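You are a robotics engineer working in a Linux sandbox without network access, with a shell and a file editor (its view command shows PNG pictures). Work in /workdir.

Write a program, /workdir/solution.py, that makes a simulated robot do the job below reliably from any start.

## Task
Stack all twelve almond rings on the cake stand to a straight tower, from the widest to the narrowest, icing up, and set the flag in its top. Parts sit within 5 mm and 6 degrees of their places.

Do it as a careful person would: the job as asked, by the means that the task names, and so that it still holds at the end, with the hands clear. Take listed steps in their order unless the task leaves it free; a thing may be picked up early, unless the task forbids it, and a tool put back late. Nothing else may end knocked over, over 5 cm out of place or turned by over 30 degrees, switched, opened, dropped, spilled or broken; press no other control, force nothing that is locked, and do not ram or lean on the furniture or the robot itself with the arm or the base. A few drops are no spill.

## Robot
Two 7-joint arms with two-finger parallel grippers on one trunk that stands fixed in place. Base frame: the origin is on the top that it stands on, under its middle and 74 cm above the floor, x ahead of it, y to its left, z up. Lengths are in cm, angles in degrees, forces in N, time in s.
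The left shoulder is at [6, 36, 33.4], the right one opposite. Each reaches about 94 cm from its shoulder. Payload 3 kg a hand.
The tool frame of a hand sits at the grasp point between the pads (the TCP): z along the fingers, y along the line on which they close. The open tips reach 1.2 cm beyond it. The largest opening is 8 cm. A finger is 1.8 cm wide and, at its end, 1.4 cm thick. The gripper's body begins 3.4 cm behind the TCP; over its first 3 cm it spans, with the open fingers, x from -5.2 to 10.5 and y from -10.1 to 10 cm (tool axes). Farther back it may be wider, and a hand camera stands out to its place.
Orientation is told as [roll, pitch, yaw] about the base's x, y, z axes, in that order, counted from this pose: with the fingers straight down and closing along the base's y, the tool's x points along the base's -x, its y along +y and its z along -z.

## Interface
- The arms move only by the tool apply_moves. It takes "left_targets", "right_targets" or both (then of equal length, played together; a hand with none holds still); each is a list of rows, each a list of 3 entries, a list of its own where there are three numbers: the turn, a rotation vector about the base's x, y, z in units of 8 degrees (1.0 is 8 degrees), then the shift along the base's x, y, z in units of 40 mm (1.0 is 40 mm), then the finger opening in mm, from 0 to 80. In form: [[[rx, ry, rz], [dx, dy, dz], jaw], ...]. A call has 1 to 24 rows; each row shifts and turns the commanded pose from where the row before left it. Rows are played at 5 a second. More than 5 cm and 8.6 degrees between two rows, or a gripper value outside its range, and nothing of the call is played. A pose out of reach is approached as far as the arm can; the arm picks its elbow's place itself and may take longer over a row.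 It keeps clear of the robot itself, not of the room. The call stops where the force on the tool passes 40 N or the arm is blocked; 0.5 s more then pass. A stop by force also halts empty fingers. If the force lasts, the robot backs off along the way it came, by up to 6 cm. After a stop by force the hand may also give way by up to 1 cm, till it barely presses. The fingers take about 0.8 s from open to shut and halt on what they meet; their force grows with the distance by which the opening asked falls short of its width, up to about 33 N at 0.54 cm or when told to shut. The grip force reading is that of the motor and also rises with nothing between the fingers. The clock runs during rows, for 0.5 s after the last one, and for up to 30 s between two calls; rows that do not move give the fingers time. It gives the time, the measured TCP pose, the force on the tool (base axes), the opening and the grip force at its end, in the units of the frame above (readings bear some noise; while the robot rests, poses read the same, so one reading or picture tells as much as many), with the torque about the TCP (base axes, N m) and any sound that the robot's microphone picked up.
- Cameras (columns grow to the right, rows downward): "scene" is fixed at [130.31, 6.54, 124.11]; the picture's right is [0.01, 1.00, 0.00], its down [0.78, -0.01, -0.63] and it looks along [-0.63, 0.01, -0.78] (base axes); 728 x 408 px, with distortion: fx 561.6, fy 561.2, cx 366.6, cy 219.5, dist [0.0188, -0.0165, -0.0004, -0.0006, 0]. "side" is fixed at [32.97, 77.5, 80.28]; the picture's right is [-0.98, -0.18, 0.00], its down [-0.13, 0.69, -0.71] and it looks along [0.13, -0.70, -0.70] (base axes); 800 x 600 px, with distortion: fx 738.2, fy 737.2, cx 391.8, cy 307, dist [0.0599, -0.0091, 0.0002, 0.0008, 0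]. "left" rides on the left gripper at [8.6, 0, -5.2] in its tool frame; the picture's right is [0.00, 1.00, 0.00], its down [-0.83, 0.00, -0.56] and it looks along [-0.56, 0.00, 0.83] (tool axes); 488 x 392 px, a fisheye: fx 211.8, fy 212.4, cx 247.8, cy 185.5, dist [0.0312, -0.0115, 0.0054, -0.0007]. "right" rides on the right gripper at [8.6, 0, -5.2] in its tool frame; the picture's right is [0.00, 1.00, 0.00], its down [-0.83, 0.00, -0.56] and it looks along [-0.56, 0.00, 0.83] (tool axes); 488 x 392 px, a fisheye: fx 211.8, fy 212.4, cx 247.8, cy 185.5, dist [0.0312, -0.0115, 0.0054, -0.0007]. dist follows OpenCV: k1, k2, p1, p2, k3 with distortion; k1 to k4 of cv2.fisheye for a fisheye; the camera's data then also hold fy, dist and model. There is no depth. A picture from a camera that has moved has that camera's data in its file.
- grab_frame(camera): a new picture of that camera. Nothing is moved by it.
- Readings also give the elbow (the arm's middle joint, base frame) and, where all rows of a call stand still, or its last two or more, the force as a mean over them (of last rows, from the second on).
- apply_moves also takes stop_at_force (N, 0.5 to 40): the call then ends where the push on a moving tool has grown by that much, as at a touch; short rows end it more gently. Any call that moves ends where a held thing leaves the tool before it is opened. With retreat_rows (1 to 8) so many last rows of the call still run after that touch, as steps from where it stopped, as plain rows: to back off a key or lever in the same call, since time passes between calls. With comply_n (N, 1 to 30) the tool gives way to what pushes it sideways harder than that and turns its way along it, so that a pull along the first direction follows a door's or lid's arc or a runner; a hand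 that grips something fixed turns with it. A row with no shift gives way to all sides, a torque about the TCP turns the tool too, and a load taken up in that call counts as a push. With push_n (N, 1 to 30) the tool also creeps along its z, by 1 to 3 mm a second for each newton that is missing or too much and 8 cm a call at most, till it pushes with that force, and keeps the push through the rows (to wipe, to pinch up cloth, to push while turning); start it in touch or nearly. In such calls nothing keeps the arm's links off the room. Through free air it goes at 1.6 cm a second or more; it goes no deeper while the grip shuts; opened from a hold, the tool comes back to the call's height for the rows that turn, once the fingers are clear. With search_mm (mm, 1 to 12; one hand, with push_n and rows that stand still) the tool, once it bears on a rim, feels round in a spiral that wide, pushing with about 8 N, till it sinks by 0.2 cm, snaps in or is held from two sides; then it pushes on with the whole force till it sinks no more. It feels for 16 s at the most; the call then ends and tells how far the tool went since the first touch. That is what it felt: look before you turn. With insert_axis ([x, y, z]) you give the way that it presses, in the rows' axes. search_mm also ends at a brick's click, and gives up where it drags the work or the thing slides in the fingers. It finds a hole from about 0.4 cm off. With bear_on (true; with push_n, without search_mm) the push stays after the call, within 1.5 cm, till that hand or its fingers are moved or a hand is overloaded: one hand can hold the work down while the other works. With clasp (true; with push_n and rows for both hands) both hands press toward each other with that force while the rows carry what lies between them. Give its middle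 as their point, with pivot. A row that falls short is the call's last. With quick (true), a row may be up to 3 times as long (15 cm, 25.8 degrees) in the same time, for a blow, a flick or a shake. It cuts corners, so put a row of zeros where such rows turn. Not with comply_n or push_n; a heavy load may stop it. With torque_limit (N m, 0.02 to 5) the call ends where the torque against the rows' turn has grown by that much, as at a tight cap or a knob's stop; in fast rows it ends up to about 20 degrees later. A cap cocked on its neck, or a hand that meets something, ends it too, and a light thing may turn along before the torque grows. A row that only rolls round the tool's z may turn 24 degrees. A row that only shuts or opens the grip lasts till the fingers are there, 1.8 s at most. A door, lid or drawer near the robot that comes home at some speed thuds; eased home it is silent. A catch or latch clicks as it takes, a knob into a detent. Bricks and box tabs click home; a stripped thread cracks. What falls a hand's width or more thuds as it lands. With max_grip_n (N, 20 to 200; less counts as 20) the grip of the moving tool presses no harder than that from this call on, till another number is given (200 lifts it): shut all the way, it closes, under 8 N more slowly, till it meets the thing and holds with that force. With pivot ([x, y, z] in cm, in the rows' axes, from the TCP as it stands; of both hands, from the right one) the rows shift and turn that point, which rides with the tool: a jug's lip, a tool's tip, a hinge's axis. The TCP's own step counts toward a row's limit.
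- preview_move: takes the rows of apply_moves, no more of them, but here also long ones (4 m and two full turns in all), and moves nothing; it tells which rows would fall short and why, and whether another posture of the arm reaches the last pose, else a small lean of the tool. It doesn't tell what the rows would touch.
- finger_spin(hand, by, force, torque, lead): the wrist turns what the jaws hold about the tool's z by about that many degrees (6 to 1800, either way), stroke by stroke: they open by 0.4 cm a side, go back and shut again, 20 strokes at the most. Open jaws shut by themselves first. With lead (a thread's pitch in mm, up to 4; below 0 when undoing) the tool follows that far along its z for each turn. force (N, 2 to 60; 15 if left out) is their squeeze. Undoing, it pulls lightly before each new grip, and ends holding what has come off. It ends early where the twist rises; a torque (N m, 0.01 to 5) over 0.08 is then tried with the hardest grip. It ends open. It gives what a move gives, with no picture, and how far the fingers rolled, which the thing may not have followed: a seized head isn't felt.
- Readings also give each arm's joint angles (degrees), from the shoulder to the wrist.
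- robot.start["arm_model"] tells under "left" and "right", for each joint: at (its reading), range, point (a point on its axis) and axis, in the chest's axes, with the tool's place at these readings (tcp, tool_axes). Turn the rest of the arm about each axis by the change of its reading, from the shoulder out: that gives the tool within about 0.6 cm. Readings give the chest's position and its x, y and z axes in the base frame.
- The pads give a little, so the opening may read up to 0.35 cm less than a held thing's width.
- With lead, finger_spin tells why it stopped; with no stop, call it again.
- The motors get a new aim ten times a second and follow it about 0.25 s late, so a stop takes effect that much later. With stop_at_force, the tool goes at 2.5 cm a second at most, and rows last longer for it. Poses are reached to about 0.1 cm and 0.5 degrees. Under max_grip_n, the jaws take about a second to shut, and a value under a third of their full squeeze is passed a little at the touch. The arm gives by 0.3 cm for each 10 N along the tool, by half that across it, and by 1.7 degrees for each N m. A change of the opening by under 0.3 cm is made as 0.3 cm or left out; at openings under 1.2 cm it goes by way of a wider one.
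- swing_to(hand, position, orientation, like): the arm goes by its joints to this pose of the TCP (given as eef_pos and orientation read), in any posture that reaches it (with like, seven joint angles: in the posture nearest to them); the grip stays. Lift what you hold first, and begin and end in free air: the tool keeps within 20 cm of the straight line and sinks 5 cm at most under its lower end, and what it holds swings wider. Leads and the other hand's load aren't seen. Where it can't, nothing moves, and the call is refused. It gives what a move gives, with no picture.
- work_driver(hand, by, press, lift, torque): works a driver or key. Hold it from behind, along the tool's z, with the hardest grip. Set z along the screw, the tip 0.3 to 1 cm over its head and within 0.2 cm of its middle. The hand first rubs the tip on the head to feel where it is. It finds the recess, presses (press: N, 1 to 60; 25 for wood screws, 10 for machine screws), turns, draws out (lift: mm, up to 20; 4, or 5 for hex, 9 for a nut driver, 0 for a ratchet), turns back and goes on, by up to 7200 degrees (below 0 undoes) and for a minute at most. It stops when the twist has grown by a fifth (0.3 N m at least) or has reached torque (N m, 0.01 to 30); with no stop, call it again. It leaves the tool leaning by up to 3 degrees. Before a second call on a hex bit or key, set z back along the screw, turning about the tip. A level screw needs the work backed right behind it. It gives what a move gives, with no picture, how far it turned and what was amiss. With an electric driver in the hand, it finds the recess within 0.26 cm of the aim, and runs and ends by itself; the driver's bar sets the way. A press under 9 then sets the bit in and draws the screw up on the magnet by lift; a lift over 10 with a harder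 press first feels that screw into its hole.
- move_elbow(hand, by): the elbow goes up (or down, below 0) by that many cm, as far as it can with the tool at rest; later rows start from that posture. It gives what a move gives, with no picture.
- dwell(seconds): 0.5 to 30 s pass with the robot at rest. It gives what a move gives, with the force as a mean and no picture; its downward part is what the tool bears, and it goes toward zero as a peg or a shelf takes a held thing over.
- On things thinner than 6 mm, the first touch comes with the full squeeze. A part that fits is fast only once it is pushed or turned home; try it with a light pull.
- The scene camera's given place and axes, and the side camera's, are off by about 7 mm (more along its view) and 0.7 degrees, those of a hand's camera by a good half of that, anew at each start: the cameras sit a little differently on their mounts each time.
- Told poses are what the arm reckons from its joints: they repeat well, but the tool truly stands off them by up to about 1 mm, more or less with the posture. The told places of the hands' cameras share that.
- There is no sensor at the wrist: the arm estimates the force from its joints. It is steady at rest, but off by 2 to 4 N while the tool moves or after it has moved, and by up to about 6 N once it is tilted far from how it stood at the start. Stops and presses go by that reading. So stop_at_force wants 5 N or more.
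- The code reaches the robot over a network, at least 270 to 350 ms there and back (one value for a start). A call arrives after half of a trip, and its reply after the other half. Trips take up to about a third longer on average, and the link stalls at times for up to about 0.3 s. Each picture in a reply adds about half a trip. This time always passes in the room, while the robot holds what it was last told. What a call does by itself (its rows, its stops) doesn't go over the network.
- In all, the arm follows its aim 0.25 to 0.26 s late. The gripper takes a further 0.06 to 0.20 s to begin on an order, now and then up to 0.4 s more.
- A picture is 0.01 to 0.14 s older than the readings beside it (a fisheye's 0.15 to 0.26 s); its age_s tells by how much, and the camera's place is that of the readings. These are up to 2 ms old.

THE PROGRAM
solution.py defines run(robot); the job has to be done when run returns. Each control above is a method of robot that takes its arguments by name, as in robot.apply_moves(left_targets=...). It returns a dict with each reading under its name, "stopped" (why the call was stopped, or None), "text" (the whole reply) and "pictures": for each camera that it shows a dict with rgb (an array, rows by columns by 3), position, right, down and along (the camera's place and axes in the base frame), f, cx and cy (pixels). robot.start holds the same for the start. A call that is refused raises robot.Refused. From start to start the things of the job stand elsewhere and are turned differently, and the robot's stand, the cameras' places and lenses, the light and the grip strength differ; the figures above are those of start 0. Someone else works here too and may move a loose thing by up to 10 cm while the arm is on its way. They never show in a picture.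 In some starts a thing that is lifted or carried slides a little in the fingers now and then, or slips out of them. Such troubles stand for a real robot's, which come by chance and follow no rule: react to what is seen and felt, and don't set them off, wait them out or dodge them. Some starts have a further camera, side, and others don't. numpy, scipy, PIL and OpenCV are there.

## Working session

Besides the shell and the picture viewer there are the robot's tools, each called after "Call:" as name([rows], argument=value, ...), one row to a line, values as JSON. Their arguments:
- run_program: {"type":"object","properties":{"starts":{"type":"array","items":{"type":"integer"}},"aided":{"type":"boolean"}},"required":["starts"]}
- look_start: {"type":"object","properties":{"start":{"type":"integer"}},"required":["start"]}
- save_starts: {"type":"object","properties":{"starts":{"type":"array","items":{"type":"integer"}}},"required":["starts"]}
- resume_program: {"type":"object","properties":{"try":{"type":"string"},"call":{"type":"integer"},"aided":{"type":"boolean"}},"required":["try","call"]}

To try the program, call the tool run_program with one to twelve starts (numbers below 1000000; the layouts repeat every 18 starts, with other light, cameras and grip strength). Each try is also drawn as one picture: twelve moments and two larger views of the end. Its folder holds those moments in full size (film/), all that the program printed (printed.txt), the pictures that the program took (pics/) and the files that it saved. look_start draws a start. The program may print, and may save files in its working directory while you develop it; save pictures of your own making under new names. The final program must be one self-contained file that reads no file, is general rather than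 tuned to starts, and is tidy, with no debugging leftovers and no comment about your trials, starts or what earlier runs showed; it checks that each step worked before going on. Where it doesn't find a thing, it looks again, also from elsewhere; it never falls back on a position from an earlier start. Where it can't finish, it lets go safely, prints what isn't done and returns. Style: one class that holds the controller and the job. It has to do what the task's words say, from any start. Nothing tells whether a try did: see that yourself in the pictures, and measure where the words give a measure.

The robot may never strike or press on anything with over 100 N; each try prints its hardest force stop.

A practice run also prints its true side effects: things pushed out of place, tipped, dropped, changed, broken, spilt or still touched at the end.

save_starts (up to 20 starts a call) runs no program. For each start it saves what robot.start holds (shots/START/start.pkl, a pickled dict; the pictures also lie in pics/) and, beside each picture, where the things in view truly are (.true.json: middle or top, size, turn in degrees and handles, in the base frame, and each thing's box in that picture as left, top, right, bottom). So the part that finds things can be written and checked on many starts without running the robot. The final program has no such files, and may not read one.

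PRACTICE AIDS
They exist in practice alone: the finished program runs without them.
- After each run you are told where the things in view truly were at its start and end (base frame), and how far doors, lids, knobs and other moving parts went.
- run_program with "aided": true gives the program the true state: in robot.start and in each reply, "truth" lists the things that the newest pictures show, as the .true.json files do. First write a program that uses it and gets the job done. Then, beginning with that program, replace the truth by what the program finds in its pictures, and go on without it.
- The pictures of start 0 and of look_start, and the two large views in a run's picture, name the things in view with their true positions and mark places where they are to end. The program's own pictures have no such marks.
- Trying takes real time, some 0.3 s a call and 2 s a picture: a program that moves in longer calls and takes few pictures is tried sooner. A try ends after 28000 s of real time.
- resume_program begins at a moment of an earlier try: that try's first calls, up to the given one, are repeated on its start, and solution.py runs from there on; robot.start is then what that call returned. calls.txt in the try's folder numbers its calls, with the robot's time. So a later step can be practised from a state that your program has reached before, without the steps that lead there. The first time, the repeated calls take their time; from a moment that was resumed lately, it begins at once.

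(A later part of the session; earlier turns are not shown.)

View /workdir/my/scenes0.png

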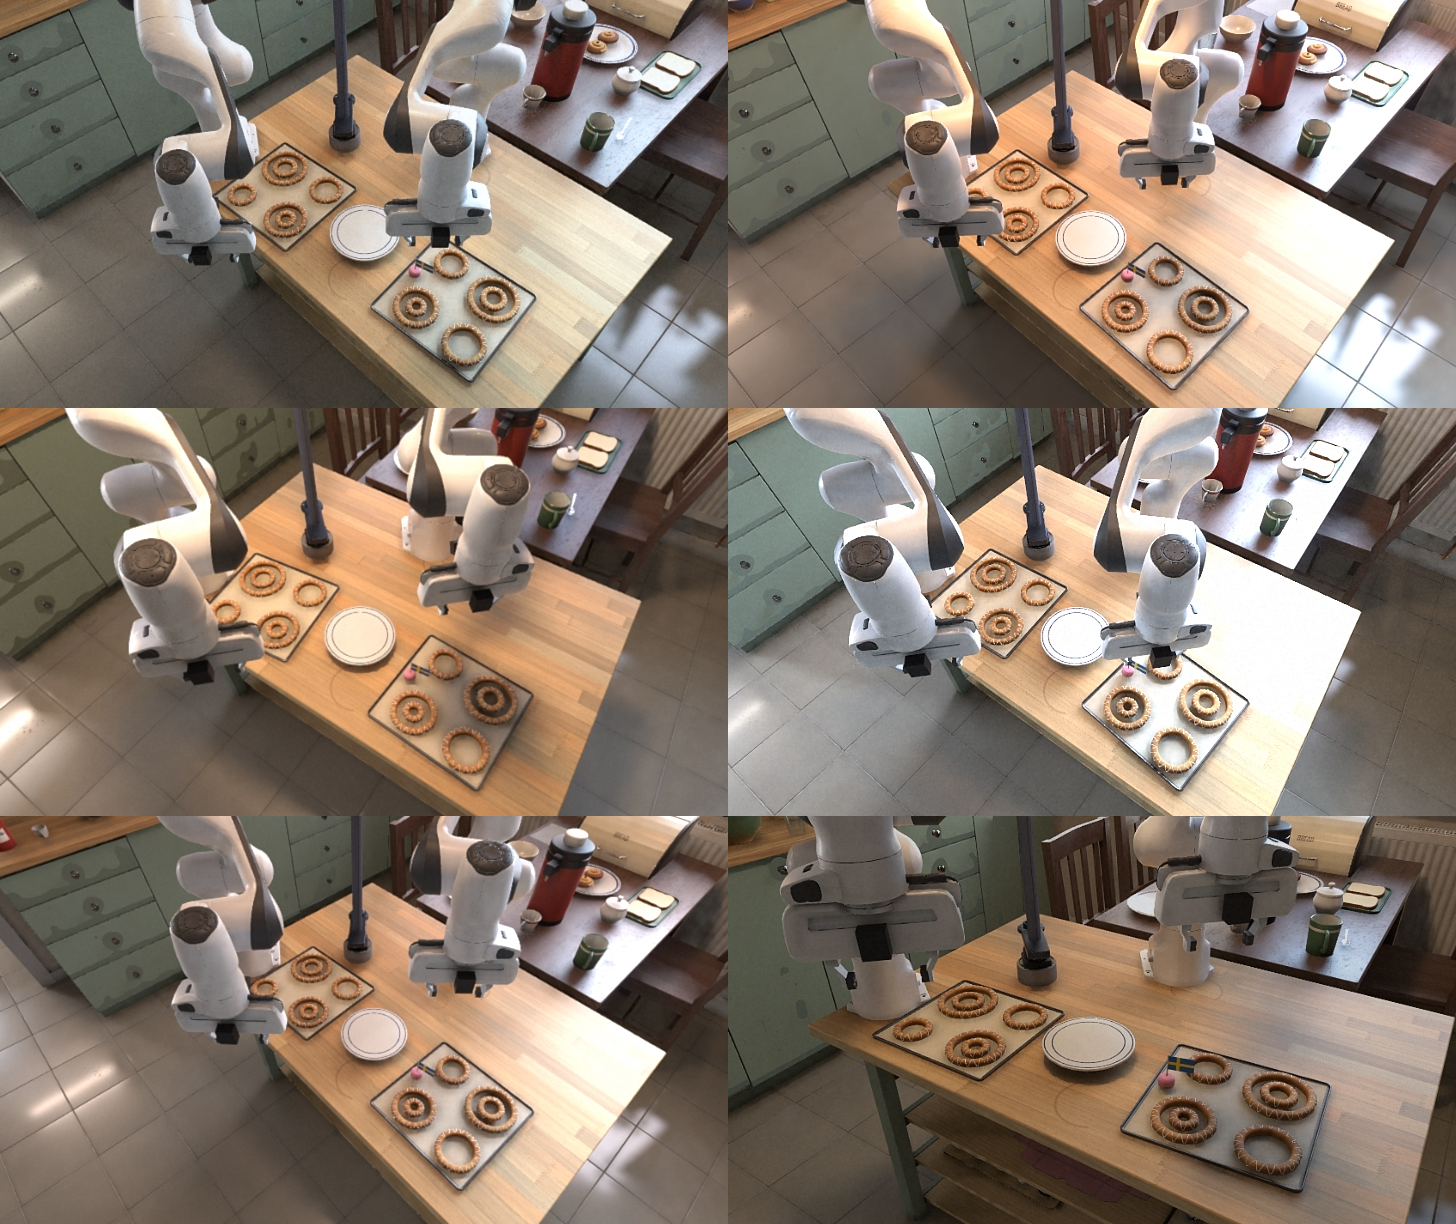

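View /workdir/my/scenes1.png

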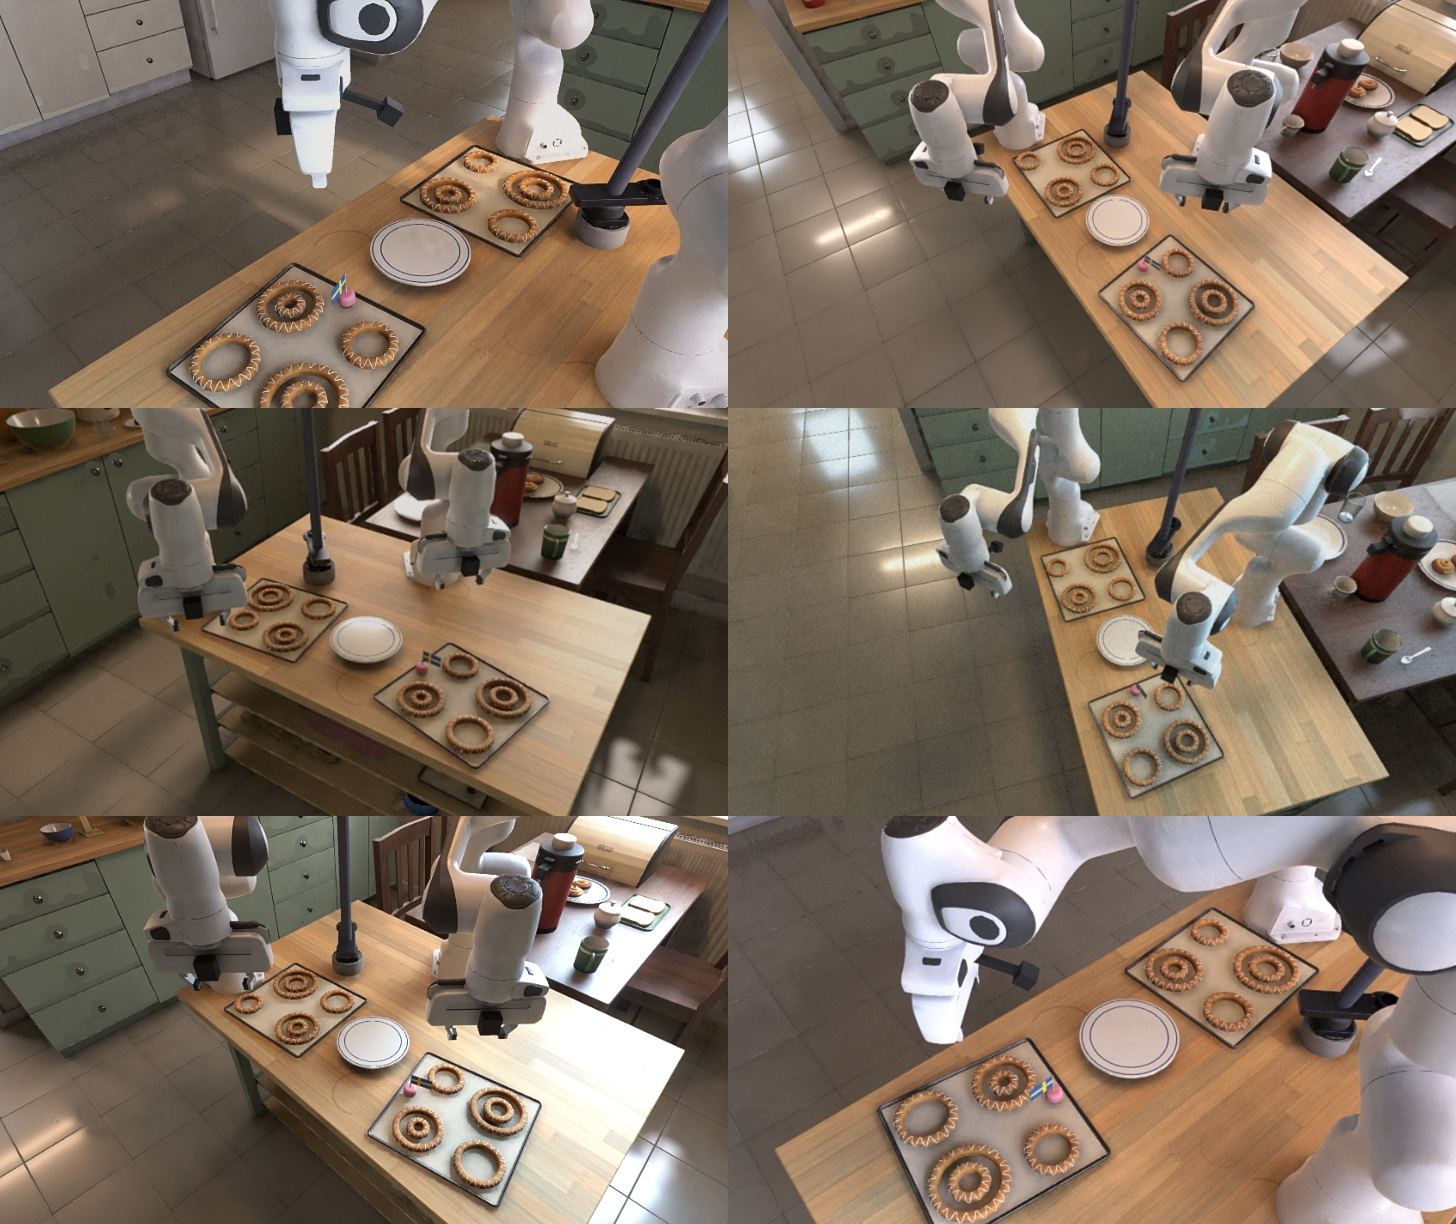

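View /workdir/my/scenes2.png

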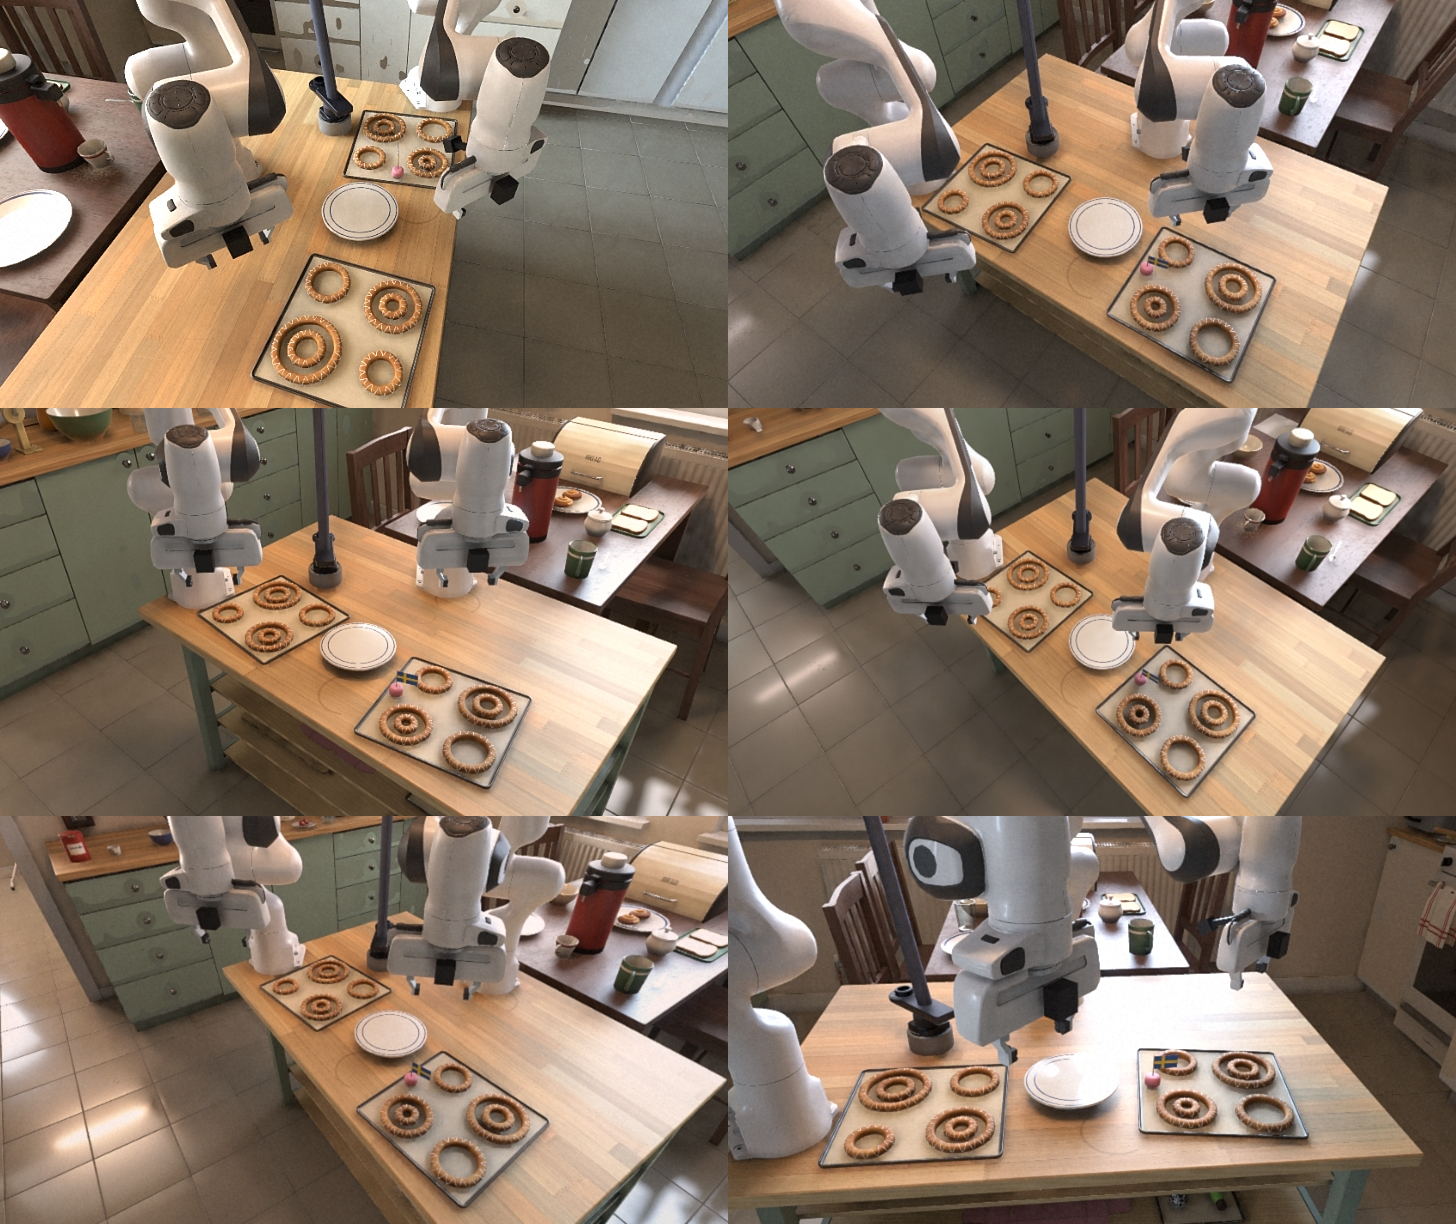

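```bash
cd /workdir; python3 -c "
import json,glob,pickle
for i in range(18):
    T={}
    for f in glob.glob(f'shots/{i}/pics/*.true.json'):
        for t in json.load(open(f))['things']:
            T[(t['name'],tuple(t['size']),tuple(t['centre']))]=t
    d=pickle.load(open(f'shots/{i}/start.pkl','rb'))
    print('==',i,d['left_eef_pos'],d['right_eef_pos'],d['chest position'],d['left_orientation'],d['right_orientation'], d['pictures']['scene']['position'], d['pictures']['side']['position'])
    print('  ',' '.join('%.1f:(%.1f,%.1f,%.1f)'%(k[1][0],*k[2]) for k in sorted(T,reverse=True) if k[0]=='almond ring'))
    for k in sorted(T):
        if k[0]!='almond ring': print('  ',k,T[k]['yaw'],T[k]['foot_top_z'])
"
```

```text
== 0 [64.15, 20.19, 33.76] [61.7, -26.68, 25.36] [0.01, 0.02, 33.4] [0.0, 0.0, 0.0] [0.0, 0.0, 0.1] [130.31   6.54 124.11] [32.97 77.5  80.28]
   14.0:(12.3,-18.0,1.1) 13.2:(58.7,38.1,1.1) 12.4:(32.2,-16.2,1.1) 11.6:(60.7,18.5,1.1) 10.8:(70.9,29.3,1.1) 10.0:(21.4,-5.2,1.1) 9.2:(47.8,28.7,1.1) 8.4:(22.6,-29.6,1.1) 7.6:(12.3,-18.0,1.1) 6.8:(58.7,38.1,1.1) 6.0:(32.2,-16.2,1.1) 5.2:(60.7,18.5,1.1)
   ('almond ring tray', (31.0, 30.0, 1.3), (59.1, 28.2, 0.7)) 49.0 [0.0, 1.3]
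   ('china cake stand', (19.0, 19.0, 3.4), (38.6, 6.0, 1.7)) 133.0 [0.0, 3.4]
   ('marzipan top with flag', (6.5, 3.2, 7.6), (51.7, 20.2, 4.2)) 59.0 [0.4, 8.0]
== 1 [46.66, 22.41, 32.59] [57.95, -21.65, 29.27] [0.01, -0.0, 33.41] [-0.1, 0.0, 0.1] [0.0, 0.0, 0.0] [131.15   2.68 117.49] [ 34.31  91.83 117.46]
   14.0:(9.5,-14.3,1.1) 13.2:(59.5,33.7,1.1) 12.4:(29.4,-13.6,1.1) 11.6:(59.2,14.1,1.1) 10.8:(70.6,23.5,1.1) 10.0:(19.2,-2.0,1.1) 9.2:(47.6,25.8,1.1) 8.4:(19.1,-26.5,1.1) 7.6:(9.5,-14.3,1.1) 6.8:(59.5,33.7,1.1) 6.0:(29.4,-13.6,1.1) 5.2:(59.2,14.1,1.1)
   ('almond ring tray', (31.0, 30.0, 1.3), (58.7, 23.9, 0.7)) 42.0 [0.0, 1.3]
   ('china cake stand', (19.0, 19.0, 3.4), (37.1, 6.7, 1.7)) 45.0 [0.0, 3.4]
   ('marzipan top with flag', (6.5, 3.2, 7.6), (50.4, 16.8, 4.2)) 52.0 [0.4, 8.0]
== 2 [55.16, 24.66, 33.15] [59.31, -24.26, 31.37] [0.01, -0.01, 33.39] [0.1, 0.0, -0.1] [0.1, 0.0, -0.1] [102.67  -4.57  99.32] [42.73 75.2  85.11]
   14.0:(10.4,-18.1,1.1) 13.2:(61.8,35.0,1.1) 12.4:(30.2,-15.4,1.1) 11.6:(61.4,15.4,1.1) 10.8:(72.9,24.8,1.1) 10.0:(18.9,-4.9,1.1) 9.2:(49.9,27.0,1.1) 8.4:(21.3,-29.2,1.1) 7.6:(10.4,-18.1,1.1) 6.8:(61.8,35.0,1.1) 6.0:(30.2,-15.4,1.1) 5.2:(61.4,15.4,1.1)
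   ('almond ring tray', (31.0, 30.0, 1.3), (61.0, 25.2, 0.7)) 42.0 [0.0, 1.3]
   ('china cake stand', (19.0, 19.0, 3.4), (37.8, 6.5, 1.7)) 43.0 [0.0, 3.4]
   ('marzipan top with flag', (6.5, 3.2, 7.6), (52.7, 18.1, 4.2)) 52.0 [0.4, 8.0]
== 3 [60.37, 19.0, 26.51] [56.62, -22.69, 28.74] [-0.0, -0.0, 33.41] [0.0, 0.0, 0.1] [0.0, 0.0, 0.1] [101.6   -0.21  98.71] [1.5023e+02 5.0000e-02 1.5584e+02]
   14.0:(9.3,-14.8,1.1) 13.2:(60.9,35.9,1.1) 12.4:(29.2,-13.4,1.1) 11.6:(59.1,16.3,1.1) 10.8:(71.1,24.9,1.1) 10.0:(18.6,-2.2,1.1) 9.2:(48.4,28.8,1.1) 8.4:(19.4,-24.9,1.1) 7.6:(9.3,-14.8,1.1) 6.8:(60.9,35.9,1.1) 6.0:(29.2,-13.4,1.1) 5.2:(59.1,16.3,1.1)
   ('almond ring tray', (31.0, 30.0, 1.3), (59.3, 26.1, 0.7)) 38.0 [0.0, 1.3]
   ('china cake stand', (19.0, 19.0, 3.4), (37.1, 6.7, 1.7)) 45.0 [0.0, 3.4]
   ('marzipan top with flag', (6.5, 3.2, 7.6), (50.5, 19.7, 4.2)) 48.0 [0.4, 8.0]
== 4 [52.11, 22.9, 35.23] [59.93, -20.91, 28.14] [-0.01, 0.0, 33.41] [0.0, 0.0, 0.1] [0.0, 0.0, 0.1] [108.88   7.3   92.99] [30.31 69.04 92.97]
   14.0:(8.6,-15.4,1.1) 13.2:(60.0,36.8,1.1) 12.4:(28.5,-13.9,1.1) 11.6:(60.4,17.1,1.1) 10.8:(71.5,27.0,1.1) 10.0:(17.8,-2.7,1.1) 9.2:(48.4,28.3,1.1) 8.4:(18.8,-29.2,1.1) 7.6:(8.6,-15.4,1.1) 6.8:(60.0,36.8,1.1) 6.0:(28.5,-13.9,1.1) 5.2:(60.4,17.1,1.1)
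   ('almond ring tray', (31.0, 30.0, 1.3), (59.6, 26.9, 0.7)) 44.0 [0.0, 1.3]
   ('china cake stand', (19.0, 19.0, 3.4), (37.9, 6.4, 1.7)) 51.0 [0.0, 3.4]
   ('marzipan top with flag', (6.5, 3.2, 7.6), (51.6, 19.5, 4.2)) 54.0 [0.4, 8.0]
== 5 [58.88, 21.18, 34.17] [62.84, -25.31, 35.54] [0.0, -0.02, 33.39] [0.0, 0.0, 0.0] [0.0, 0.0, 0.0] [130.65 -12.31  69.3 ] [49.58 85.41 69.36]
   14.0:(10.1,-17.7,1.1) 13.2:(57.9,37.3,1.1) 12.4:(30.0,-16.9,1.1) 11.6:(60.4,17.8,1.1) 10.8:(70.3,28.9,1.1) 10.0:(19.7,-5.4,1.1) 9.2:(47.3,27.7,1.1) 8.4:(19.8,-29.9,1.1) 7.6:(10.1,-17.7,1.1) 6.8:(57.9,37.3,1.1) 6.0:(30.0,-16.9,1.1) 5.2:(60.4,17.8,1.1)
   ('almond ring tray', (31.0, 30.0, 1.3), (58.5, 27.5, 0.7)) 50.0 [0.0, 1.3]
   ('china cake stand', (19.0, 19.0, 3.4), (36.3, 5.8, 1.7)) 46.0 [0.0, 3.4]
   ('marzipan top with flag', (6.5, 3.2, 7.6), (51.4, 19.3, 4.2)) 60.0 [0.4, 8.0]
== 6 [53.47, 21.52, 33.2] [54.33, -22.97, 27.27] [0.0, 0.01, 33.4] [0.0, -0.1, 0.0] [0.0, 0.0, 0.0] [48.93 86.05 71.53] [125.42  23.69 120.83]
   14.0:(8.8,-15.1,1.1) 13.2:(57.5,37.3,1.1) 12.4:(28.8,-13.9,1.1) 11.6:(61.1,17.9,1.1) 10.8:(70.4,29.4,1.1) 10.0:(17.0,-2.4,1.1) 9.2:(47.4,27.1,1.1) 8.4:(18.8,-27.0,1.1) 7.6:(8.8,-15.1,1.1) 6.8:(57.5,37.3,1.1) 6.0:(28.8,-13.9,1.1) 5.2:(61.1,17.9,1.1)
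   ('almond ring tray', (31.0, 30.0, 1.3), (58.7, 27.4, 0.7)) 53.0 [0.0, 1.3]
   ('china cake stand', (19.0, 19.0, 3.4), (37.1, 6.7, 1.7)) 45.0 [0.0, 3.4]
   ('marzipan top with flag', (6.5, 3.2, 7.6), (51.9, 18.9, 4.2)) 63.0 [0.4, 8.0]
== 7 [53.62, 24.87, 34.01] [55.41, -28.22, 25.9] [-0.01, 0.0, 33.41] [0.0, -0.1, -0.1] [-0.1, -0.1, 0.2] [106.06  11.47  95.67] [154.68  20.85 151.99]
   14.0:(9.2,-13.2,1.1) 13.2:(58.7,35.4,1.1) 12.4:(29.1,-12.9,1.1) 11.6:(62.0,16.0,1.1) 10.8:(71.5,27.3,1.1) 10.0:(19.2,-1.1,1.1) 9.2:(48.5,25.3,1.1) 8.4:(18.2,-28.1,1.1) 7.6:(9.2,-13.2,1.1) 6.8:(58.7,35.4,1.1) 6.0:(29.1,-12.9,1.1) 5.2:(62.0,16.0,1.1)
   ('almond ring tray', (31.0, 30.0, 1.3), (59.8, 25.5, 0.7)) 53.0 [0.0, 1.3]
   ('china cake stand', (19.0, 19.0, 3.4), (38.4, 6.0, 1.7)) 48.0 [0.0, 3.4]
   ('marzipan top with flag', (6.5, 3.2, 7.6), (52.9, 17.0, 4.2)) 63.0 [0.4, 8.0]
== 8 [52.39, 24.66, 28.25] [55.89, -31.66, 28.22] [0.0, -0.01, 33.4] [0.0, 0.0, 0.0] [0.0, 0.0, 0.0] [153.67 -19.42  96.39] [183.63  33.19 118.78]
   14.0:(9.1,-16.1,1.1) 13.2:(63.4,34.4,1.1) 12.4:(28.9,-13.7,1.1) 11.6:(59.8,15.1,1.1) 10.8:(72.6,22.5,1.1) 10.0:(17.8,-3.0,1.1) 9.2:(50.3,28.5,1.1) 8.4:(19.3,-24.2,1.1) 7.6:(9.1,-16.1,1.1) 6.8:(63.4,34.4,1.1) 6.0:(28.9,-13.7,1.1) 5.2:(59.8,15.1,1.1)
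   ('almond ring tray', (31.0, 30.0, 1.3), (60.9, 24.8, 0.7)) 32.0 [0.0, 1.3]
   ('china cake stand', (19.0, 19.0, 3.4), (37.1, 6.7, 1.7)) 45.0 [0.0, 3.4]
   ('marzipan top with flag', (6.5, 3.2, 7.6), (51.6, 19.2, 4.2)) 42.0 [0.4, 8.0]
== 9 [56.79, 27.05, 30.2] [59.0, -29.11, 31.1] [0.0, -0.01, 33.41] [0.0, 0.0, 0.0] [0.1, 0.1, 0.0] [111.14  35.68 131.98] [ 99.09 -19.12 103.37]
   14.0:(11.1,-17.5,1.1) 13.2:(59.3,37.1,1.1) 12.4:(30.9,-15.8,1.1) 11.6:(62.8,17.7,1.1) 10.8:(72.1,29.2,1.1) 10.0:(20.1,-4.7,1.1) 9.2:(49.2,26.9,1.1) 8.4:(23.2,-29.5,1.1) 7.6:(11.1,-17.5,1.1) 6.8:(59.3,37.1,1.1) 6.0:(30.9,-15.8,1.1) 5.2:(62.8,17.7,1.1)
   ('almond ring tray', (31.0, 30.0, 1.3), (60.4, 27.2, 0.7)) 53.0 [0.0, 1.3]
   ('china cake stand', (19.0, 19.0, 3.4), (38.9, 6.6, 1.7)) 51.0 [0.0, 3.4]
   ('marzipan top with flag', (6.5, 3.2, 7.6), (53.7, 18.7, 4.2)) 63.0 [0.4, 8.0]
== 10 [59.26, 24.99, 27.63] [51.94, -22.08, 34.53] [-0.02, -0.0, 33.41] [0.0, 0.0, 0.0] [0.0, 0.0, 0.0] [114.36   2.92  83.19] [172.02   4.74 131.11]
   14.0:(9.5,-16.1,1.1) 13.2:(58.3,35.0,1.1) 12.4:(29.3,-14.0,1.1) 11.6:(62.6,15.8,1.1) 10.8:(71.5,27.7,1.1) 10.0:(18.3,-3.1,1.1) 9.2:(48.6,24.5,1.1) 8.4:(18.5,-29.1,1.1) 7.6:(9.5,-16.1,1.1) 6.8:(58.3,35.0,1.1) 6.0:(29.3,-14.0,1.1) 5.2:(62.6,15.8,1.1)
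   ('almond ring tray', (31.0, 30.0, 1.3), (59.8, 25.2, 0.7)) 55.0 [0.0, 1.3]
   ('china cake stand', (19.0, 19.0, 3.4), (37.1, 6.7, 1.7)) 45.0 [0.0, 3.4]
   ('marzipan top with flag', (6.5, 3.2, 7.6), (53.4, 16.4, 4.2)) 65.0 [0.4, 8.0]
== 11 [61.79, 22.95, 29.36] [50.39, -28.34, 30.64] [-0.01, -0.01, 33.38] [0.0, 0.0, 0.1] [0.0, 0.1, 0.0] [40.16 73.54 89.33] [109.79  -1.74  92.79]
   14.0:(9.6,-17.3,1.1) 13.2:(62.6,36.4,1.1) 12.4:(29.5,-15.4,1.1) 11.6:(60.6,16.8,1.1) 10.8:(72.8,25.2,1.1) 10.0:(18.6,-4.5,1.1) 9.2:(50.1,29.4,1.1) 8.4:(21.5,-28.1,1.1) 7.6:(9.6,-17.3,1.1) 6.8:(62.6,36.4,1.1) 6.0:(29.5,-15.4,1.1) 5.2:(60.6,16.8,1.1)
   ('almond ring tray', (31.0, 30.0, 1.3), (61.0, 26.6, 0.7)) 37.0 [0.0, 1.3]
   ('china cake stand', (19.0, 19.0, 3.4), (38.3, 5.6, 1.7)) -129.0 [0.0, 3.4]
   ('marzipan top with flag', (6.5, 3.2, 7.6), (52.2, 20.3, 4.2)) 47.0 [0.4, 8.0]
== 12 [62.89, -3.16, 25.78] [50.49, -44.29, 26.57] [-0.01, 0.01, 33.4] [0.0, -0.1, 0.0] [0.0, 0.0, 0.0] [ 96.74 -47.97  83.  ] [55.44 70.64 70.79]
   14.0:(60.3,-39.9,1.1) 13.2:(9.6,11.9,1.1) 12.4:(61.6,-20.0,1.1) 11.6:(29.2,13.4,1.1) 10.8:(18.7,23.9,1.1) 10.0:(49.0,-29.0,1.1) 9.2:(18.8,0.8,1.1) 8.4:(72.1,-29.9,1.1) 7.6:(60.3,-39.9,1.1) 6.8:(9.6,11.9,1.1) 6.0:(61.6,-20.0,1.1) 5.2:(29.2,13.4,1.1)
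   ('almond ring sheet', (31.0, 30.0, 0.8), (60.9, -30.4, 0.4)) 130.0 [0.0, 0.8]
   ('china cake stand', (19.0, 19.0, 3.4), (36.0, -12.7, 1.7)) 129.0 [0.0, 3.4]
   ('marzipan top with flag', (6.5, 3.2, 7.6), (27.4, 4.5, 4.2)) 148.0 [0.4, 8.0]
== 13 [58.67, 24.3, 32.49] [59.73, -26.06, 28.19] [0.0, 0.0, 33.41] [0.0, 0.0, 0.0] [0.0, -0.1, 0.0] [105.6   -3.31  98.65] [73.74 78.63 72.92]
   14.0:(7.5,-15.7,1.1) 13.2:(58.5,38.2,1.1) 12.4:(27.3,-13.5,1.1) 11.6:(59.9,18.5,1.1) 10.8:(70.4,29.0,1.1) 10.0:(16.2,-2.7,1.1) 9.2:(46.1,28.1,1.1) 8.4:(18.0,-27.1,1.1) 7.6:(7.5,-15.7,1.1) 6.8:(58.5,38.2,1.1) 6.0:(27.3,-13.5,1.1) 5.2:(59.9,18.5,1.1)
   ('almond ring tray', (31.0, 30.0, 1.3), (58.6, 28.3, 0.7)) 47.0 [0.0, 1.3]
   ('china cake stand', (19.0, 19.0, 3.4), (36.2, 11.7, 1.7)) 46.0 [0.0, 3.4]
   ('marzipan top with flag', (6.5, 3.2, 7.6), (51.0, 20.5, 4.2)) 57.0 [0.4, 8.0]
== 14 [59.93, 25.62, 35.27] [51.7, -23.1, 32.62] [0.0, -0.01, 33.38] [0.0, 0.0, 0.0] [0.0, 0.0, 0.0] [152.51  -2.82  92.37] [72.47 78.07 73.48]
   14.0:(8.7,-14.2,1.1) 13.2:(58.9,34.2,1.1) 12.4:(28.6,-15.8,1.1) 11.6:(63.0,15.0,1.1) 10.8:(72.0,26.8,1.1) 10.0:(19.8,-3.1,1.1) 9.2:(49.1,23.7,1.1) 8.4:(16.9,-27.4,1.1) 7.6:(8.7,-14.2,1.1) 6.8:(58.9,34.2,1.1) 6.0:(28.6,-15.8,1.1) 5.2:(63.0,15.0,1.1)
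   ('almond ring tray', (31.0, 30.0, 1.3), (60.3, 24.4, 0.7)) 55.0 [0.0, 1.3]
   ('china cake stand', (19.0, 19.0, 3.4), (37.1, 6.7, 1.7)) 45.0 [0.0, 3.4]
   ('marzipan top with flag', (6.5, 3.2, 7.6), (53.9, 15.6, 4.2)) 65.0 [0.4, 8.0]
== 15 [52.71, 18.89, 27.47] [49.21, -26.72, 27.28] [0.02, -0.01, 33.4] [0.0, 0.0, 0.1] [0.0, -0.1, 0.0] [100.38   4.89  97.43] [142.68   8.73 159.38]
   14.0:(10.7,-17.4,1.1) 13.2:(58.8,36.9,1.1) 12.4:(30.5,-15.0,1.1) 11.6:(59.7,17.2,1.1) 10.8:(70.5,27.4,1.1) 10.0:(19.3,-4.3,1.1) 9.2:(47.4,28.2,1.1) 8.4:(21.3,-28.7,1.1) 7.6:(10.7,-17.4,1.1) 6.8:(58.8,36.9,1.1) 6.0:(30.5,-15.0,1.1) 5.2:(59.7,17.2,1.1)
   ('almond ring sheet', (31.0, 30.0, 0.8), (20.1, -16.3, 0.4)) 51.0 [0.0, 0.8]
   ('almond ring tray', (31.0, 30.0, 1.3), (58.6, 27.0, 0.7)) 45.0 [0.0, 1.3]
   ('china cake stand', (19.0, 19.0, 3.4), (38.2, 7.4, 1.7)) 43.0 [0.0, 3.4]
   ('marzipan top with flag', (6.5, 3.2, 7.6), (50.8, 19.4, 4.2)) 55.0 [0.4, 8.0]
== 16 [58.36, 19.51, 29.95] [50.65, -25.65, 32.73] [0.01, -0.01, 33.4] [0.0, 0.0, 0.0] [0.0, 0.0, 0.0] [123.47  16.34  71.29] [21.79 86.16 71.35]
   14.0:(8.9,-16.5,1.1) 13.2:(61.9,34.9,1.1) 12.4:(28.7,-13.5,1.1) 11.6:(64.7,15.4,1.1) 10.8:(74.5,26.5,1.1) 10.0:(17.2,-3.2,1.1) 9.2:(51.4,25.1,1.1) 8.4:(19.9,-27.5,1.1) 7.6:(8.9,-16.5,1.1) 6.8:(61.9,34.9,1.1) 6.0:(28.7,-13.5,1.1) 5.2:(64.7,15.4,1.1)
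   ('almond ring tray', (31.0, 30.0, 1.3), (62.7, 25.0, 0.7)) 51.0 [0.0, 1.3]
   ('china cake stand', (19.0, 19.0, 3.4), (39.6, 8.4, 1.7)) 44.0 [0.0, 3.4]
   ('marzipan top with flag', (6.5, 3.2, 7.6), (55.6, 16.7, 4.2)) 61.0 [0.4, 8.0]
== 17 [63.72, 24.16, 27.97] [58.76, -23.22, 34.08] [-0.01, 0.01, 33.4] [0.0, 0.1, 0.0] [0.0, 0.0, 0.1] [101.8  -65.6   68.86] [128.54  -3.2   68.8 ]
   14.0:(10.2,-16.3,1.1) 13.2:(60.5,35.7,1.1) 12.4:(30.1,-16.0,1.1) 11.6:(58.5,16.1,1.1) 10.8:(70.6,24.6,1.1) 10.0:(20.2,-4.2,1.1) 9.2:(47.9,28.7,1.1) 8.4:(20.7,-28.6,1.1) 7.6:(10.2,-16.3,1.1) 6.8:(60.5,35.7,1.1) 6.0:(30.1,-16.0,1.1) 5.2:(58.5,16.1,1.1)
   ('almond ring tray', (31.0, 30.0, 1.3), (58.8, 25.9, 0.7)) 37.0 [0.0, 1.3]
   ('china cake stand', (19.0, 19.0, 3.4), (37.1, 6.7, 1.7)) 45.0 [0.0, 3.4]
   ('marzipan top with flag', (6.5, 3.2, 7.6), (50.0, 19.6, 4.2)) 47.0 [0.4, 8.0]
```

```bash
cd /workdir; python3 -c "
import cv2,numpy as np
i=cv2.imread('shots/0/pics/000_side.png')
cv2.imwrite('my/z1.png',cv2.resize(i[330:600,90:430],None,fx=4,fy=4,interpolation=cv2.INTER_CUBIC))
ims=[cv2.imread(f'shots/{i}/pics/000_left.png') for i in range(12)]
cv2.imwrite('my/lefts.png',np.vstack([np.hstack(ims[j*4:j*4+4]) for j in range(3)]))
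"
python3 -c "
import json
for i in range(18):
    for c in ['left','right']:
        d=json.load(open(f'/workdir/shots/{i}/pics/000_{c}.json')); print(i,c,d['f'],d['fy'],d['cx'],d['cy'],d['dist'],d['along'],d['model'])
"
```

```text
0 left 211.8 212.4 247.8 185.5 [0.0312, -0.0115, 0.0054, -0.0007] [0.5624, 0.0012, -0.8269] fisheye
0 right 211.8 212.4 247.8 185.5 [0.0312, -0.0115, 0.0054, -0.0007] [0.5629, 0.0016, -0.8265] fisheye
1 left 211.8 212.4 247.8 185.5 [0.0312, -0.0115, 0.0054, -0.0007] [0.5605, -0.0002, -0.8281] fisheye
1 right 211.8 212.4 247.8 185.5 [0.0312, -0.0115, 0.0054, -0.0007] [0.5612, 0.0013, -0.8277] fisheye
2 left 211.8 212.4 247.8 185.5 [0.0312, -0.0115, 0.0054, -0.0007] [0.5624, -0.0006, -0.8268] fisheye
2 right 211.8 212.4 247.8 185.5 [0.0312, -0.0115, 0.0054, -0.0007] [0.5622, -0.0002, -0.827] fisheye
3 left 211.8 212.4 247.8 185.5 [0.0312, -0.0115, 0.0054, -0.0007] [0.5615, 0.0008, -0.8274] fisheye
3 right 211.8 212.4 247.8 185.5 [0.0312, -0.0115, 0.0054, -0.0007] [0.5612, 0.0001, -0.8277] fisheye
4 left 211.8 212.4 247.8 185.5 [0.0312, -0.0115, 0.0054, -0.0007] [0.5627, 0.0009, -0.8267] fisheye
4 right 211.8 212.4 247.8 185.5 [0.0312, -0.0115, 0.0054, -0.0007] [0.5627, 0.0006, -0.8267] fisheye
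5 left 211.8 212.4 247.8 185.5 [0.0312, -0.0115, 0.0054, -0.0007] [0.562, -0.0009, -0.8271] fisheye
5 right 211.8 212.4 247.8 185.5 [0.0312, -0.0115, 0.0054, -0.0007] [0.5625, -0.0007, -0.8268] fisheye
6 left 211.8 212.4 247.8 185.5 [0.0312, -0.0115, 0.0054, -0.0007] [0.563, -0.0016, -0.8264] fisheye
6 right 211.8 212.4 247.8 185.5 [0.0312, -0.0115, 0.0054, -0.0007] [0.5629, -0.0021, -0.8265] fisheye
7 left 211.8 212.4 247.8 185.5 [0.0312, -0.0115, 0.0054, -0.0007] [0.5634, 0.001, -0.8262] fisheye
7 right 211.8 212.4 247.8 185.5 [0.0312, -0.0115, 0.0054, -0.0007] [0.5633, 0.0019, -0.8262] fisheye
8 left 211.8 212.4 247.8 185.5 [0.0312, -0.0115, 0.0054, -0.0007] [0.5632, -0.0006, -0.8264] fisheye
8 right 211.8 212.4 247.8 185.5 [0.0312, -0.0115, 0.0054, -0.0007] [0.5634, -0.0006, -0.8262] fisheye
9 left 211.8 212.4 247.8 185.5 [0.0312, -0.0115, 0.0054, -0.0007] [0.5627, 0.0003, -0.8267] fisheye
9 right 211.8 212.4 247.8 185.5 [0.0312, -0.0115, 0.0054, -0.0007] [0.5622, 0.0003, -0.827] fisheye
10 left 211.8 212.4 247.8 185.5 [0.0312, -0.0115, 0.0054, -0.0007] [0.5637, 0.0, -0.826] fisheye
10 right 211.8 212.4 247.8 185.5 [0.0312, -0.0115, 0.0054, -0.0007] [0.5639, -0.0001, -0.8258] fisheye
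11 left 211.8 212.4 247.8 185.5 [0.0312, -0.0115, 0.0054, -0.0007] [0.562, 0.0002, -0.8272] fisheye
11 right 211.8 212.4 247.8 185.5 [0.0312, -0.0115, 0.0054, -0.0007] [0.5611, -0.0005, -0.8277] fisheye
12 left 211.8 212.4 247.8 185.5 [0.0312, -0.0115, 0.0054, -0.0007] [0.5643, -0.0009, -0.8256] fisheye
12 right 211.8 212.4 247.8 185.5 [0.0312, -0.0115, 0.0054, -0.0007] [0.5625, -0.0012, -0.8269] fisheye
13 left 211.8 212.4 247.8 185.5 [0.0312, -0.0115, 0.0054, -0.0007] [0.5619, -0.0005, -0.8273] fisheye
13 right 211.8 212.4 247.8 185.5 [0.0312, -0.0115, 0.0054, -0.0007] [0.5627, -0.0006, -0.8267] fisheye
14 left 211.8 212.4 247.8 185.5 [0.0312, -0.0115, 0.0054, -0.0007] [0.5619, 0.0012, -0.8272] fisheye
14 right 211.8 212.4 247.8 185.5 [0.0312, -0.0115, 0.0054, -0.0007] [0.5619, 0.0008, -0.8271] fisheye
15 left 211.8 212.4 247.8 185.5 [0.0312, -0.0115, 0.0054, -0.0007] [0.5617, -0.0005, -0.8273] fisheye
15 right 211.8 212.4 247.8 185.5 [0.0312, -0.0115, 0.0054, -0.0007] [0.5628, -0.0008, -0.8266] fisheye
16 left 211.8 212.4 247.8 185.5 [0.0312, -0.0115, 0.0054, -0.0007] [0.5622, 0.0013, -0.8271] fisheye
16 right 211.8 212.4 247.8 185.5 [0.0312, -0.0115, 0.0054, -0.0007] [0.5621, 0.0017, -0.827] fisheye
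17 left 211.8 212.4 247.8 185.5 [0.0312, -0.0115, 0.0054, -0.0007] [0.5627, 0.0001, -0.8267] fisheye
17 right 211.8 212.4 247.8 185.5 [0.0312, -0.0115, 0.0054, -0.0007] [0.5633, 0.0002, -0.8263] fisheye
```

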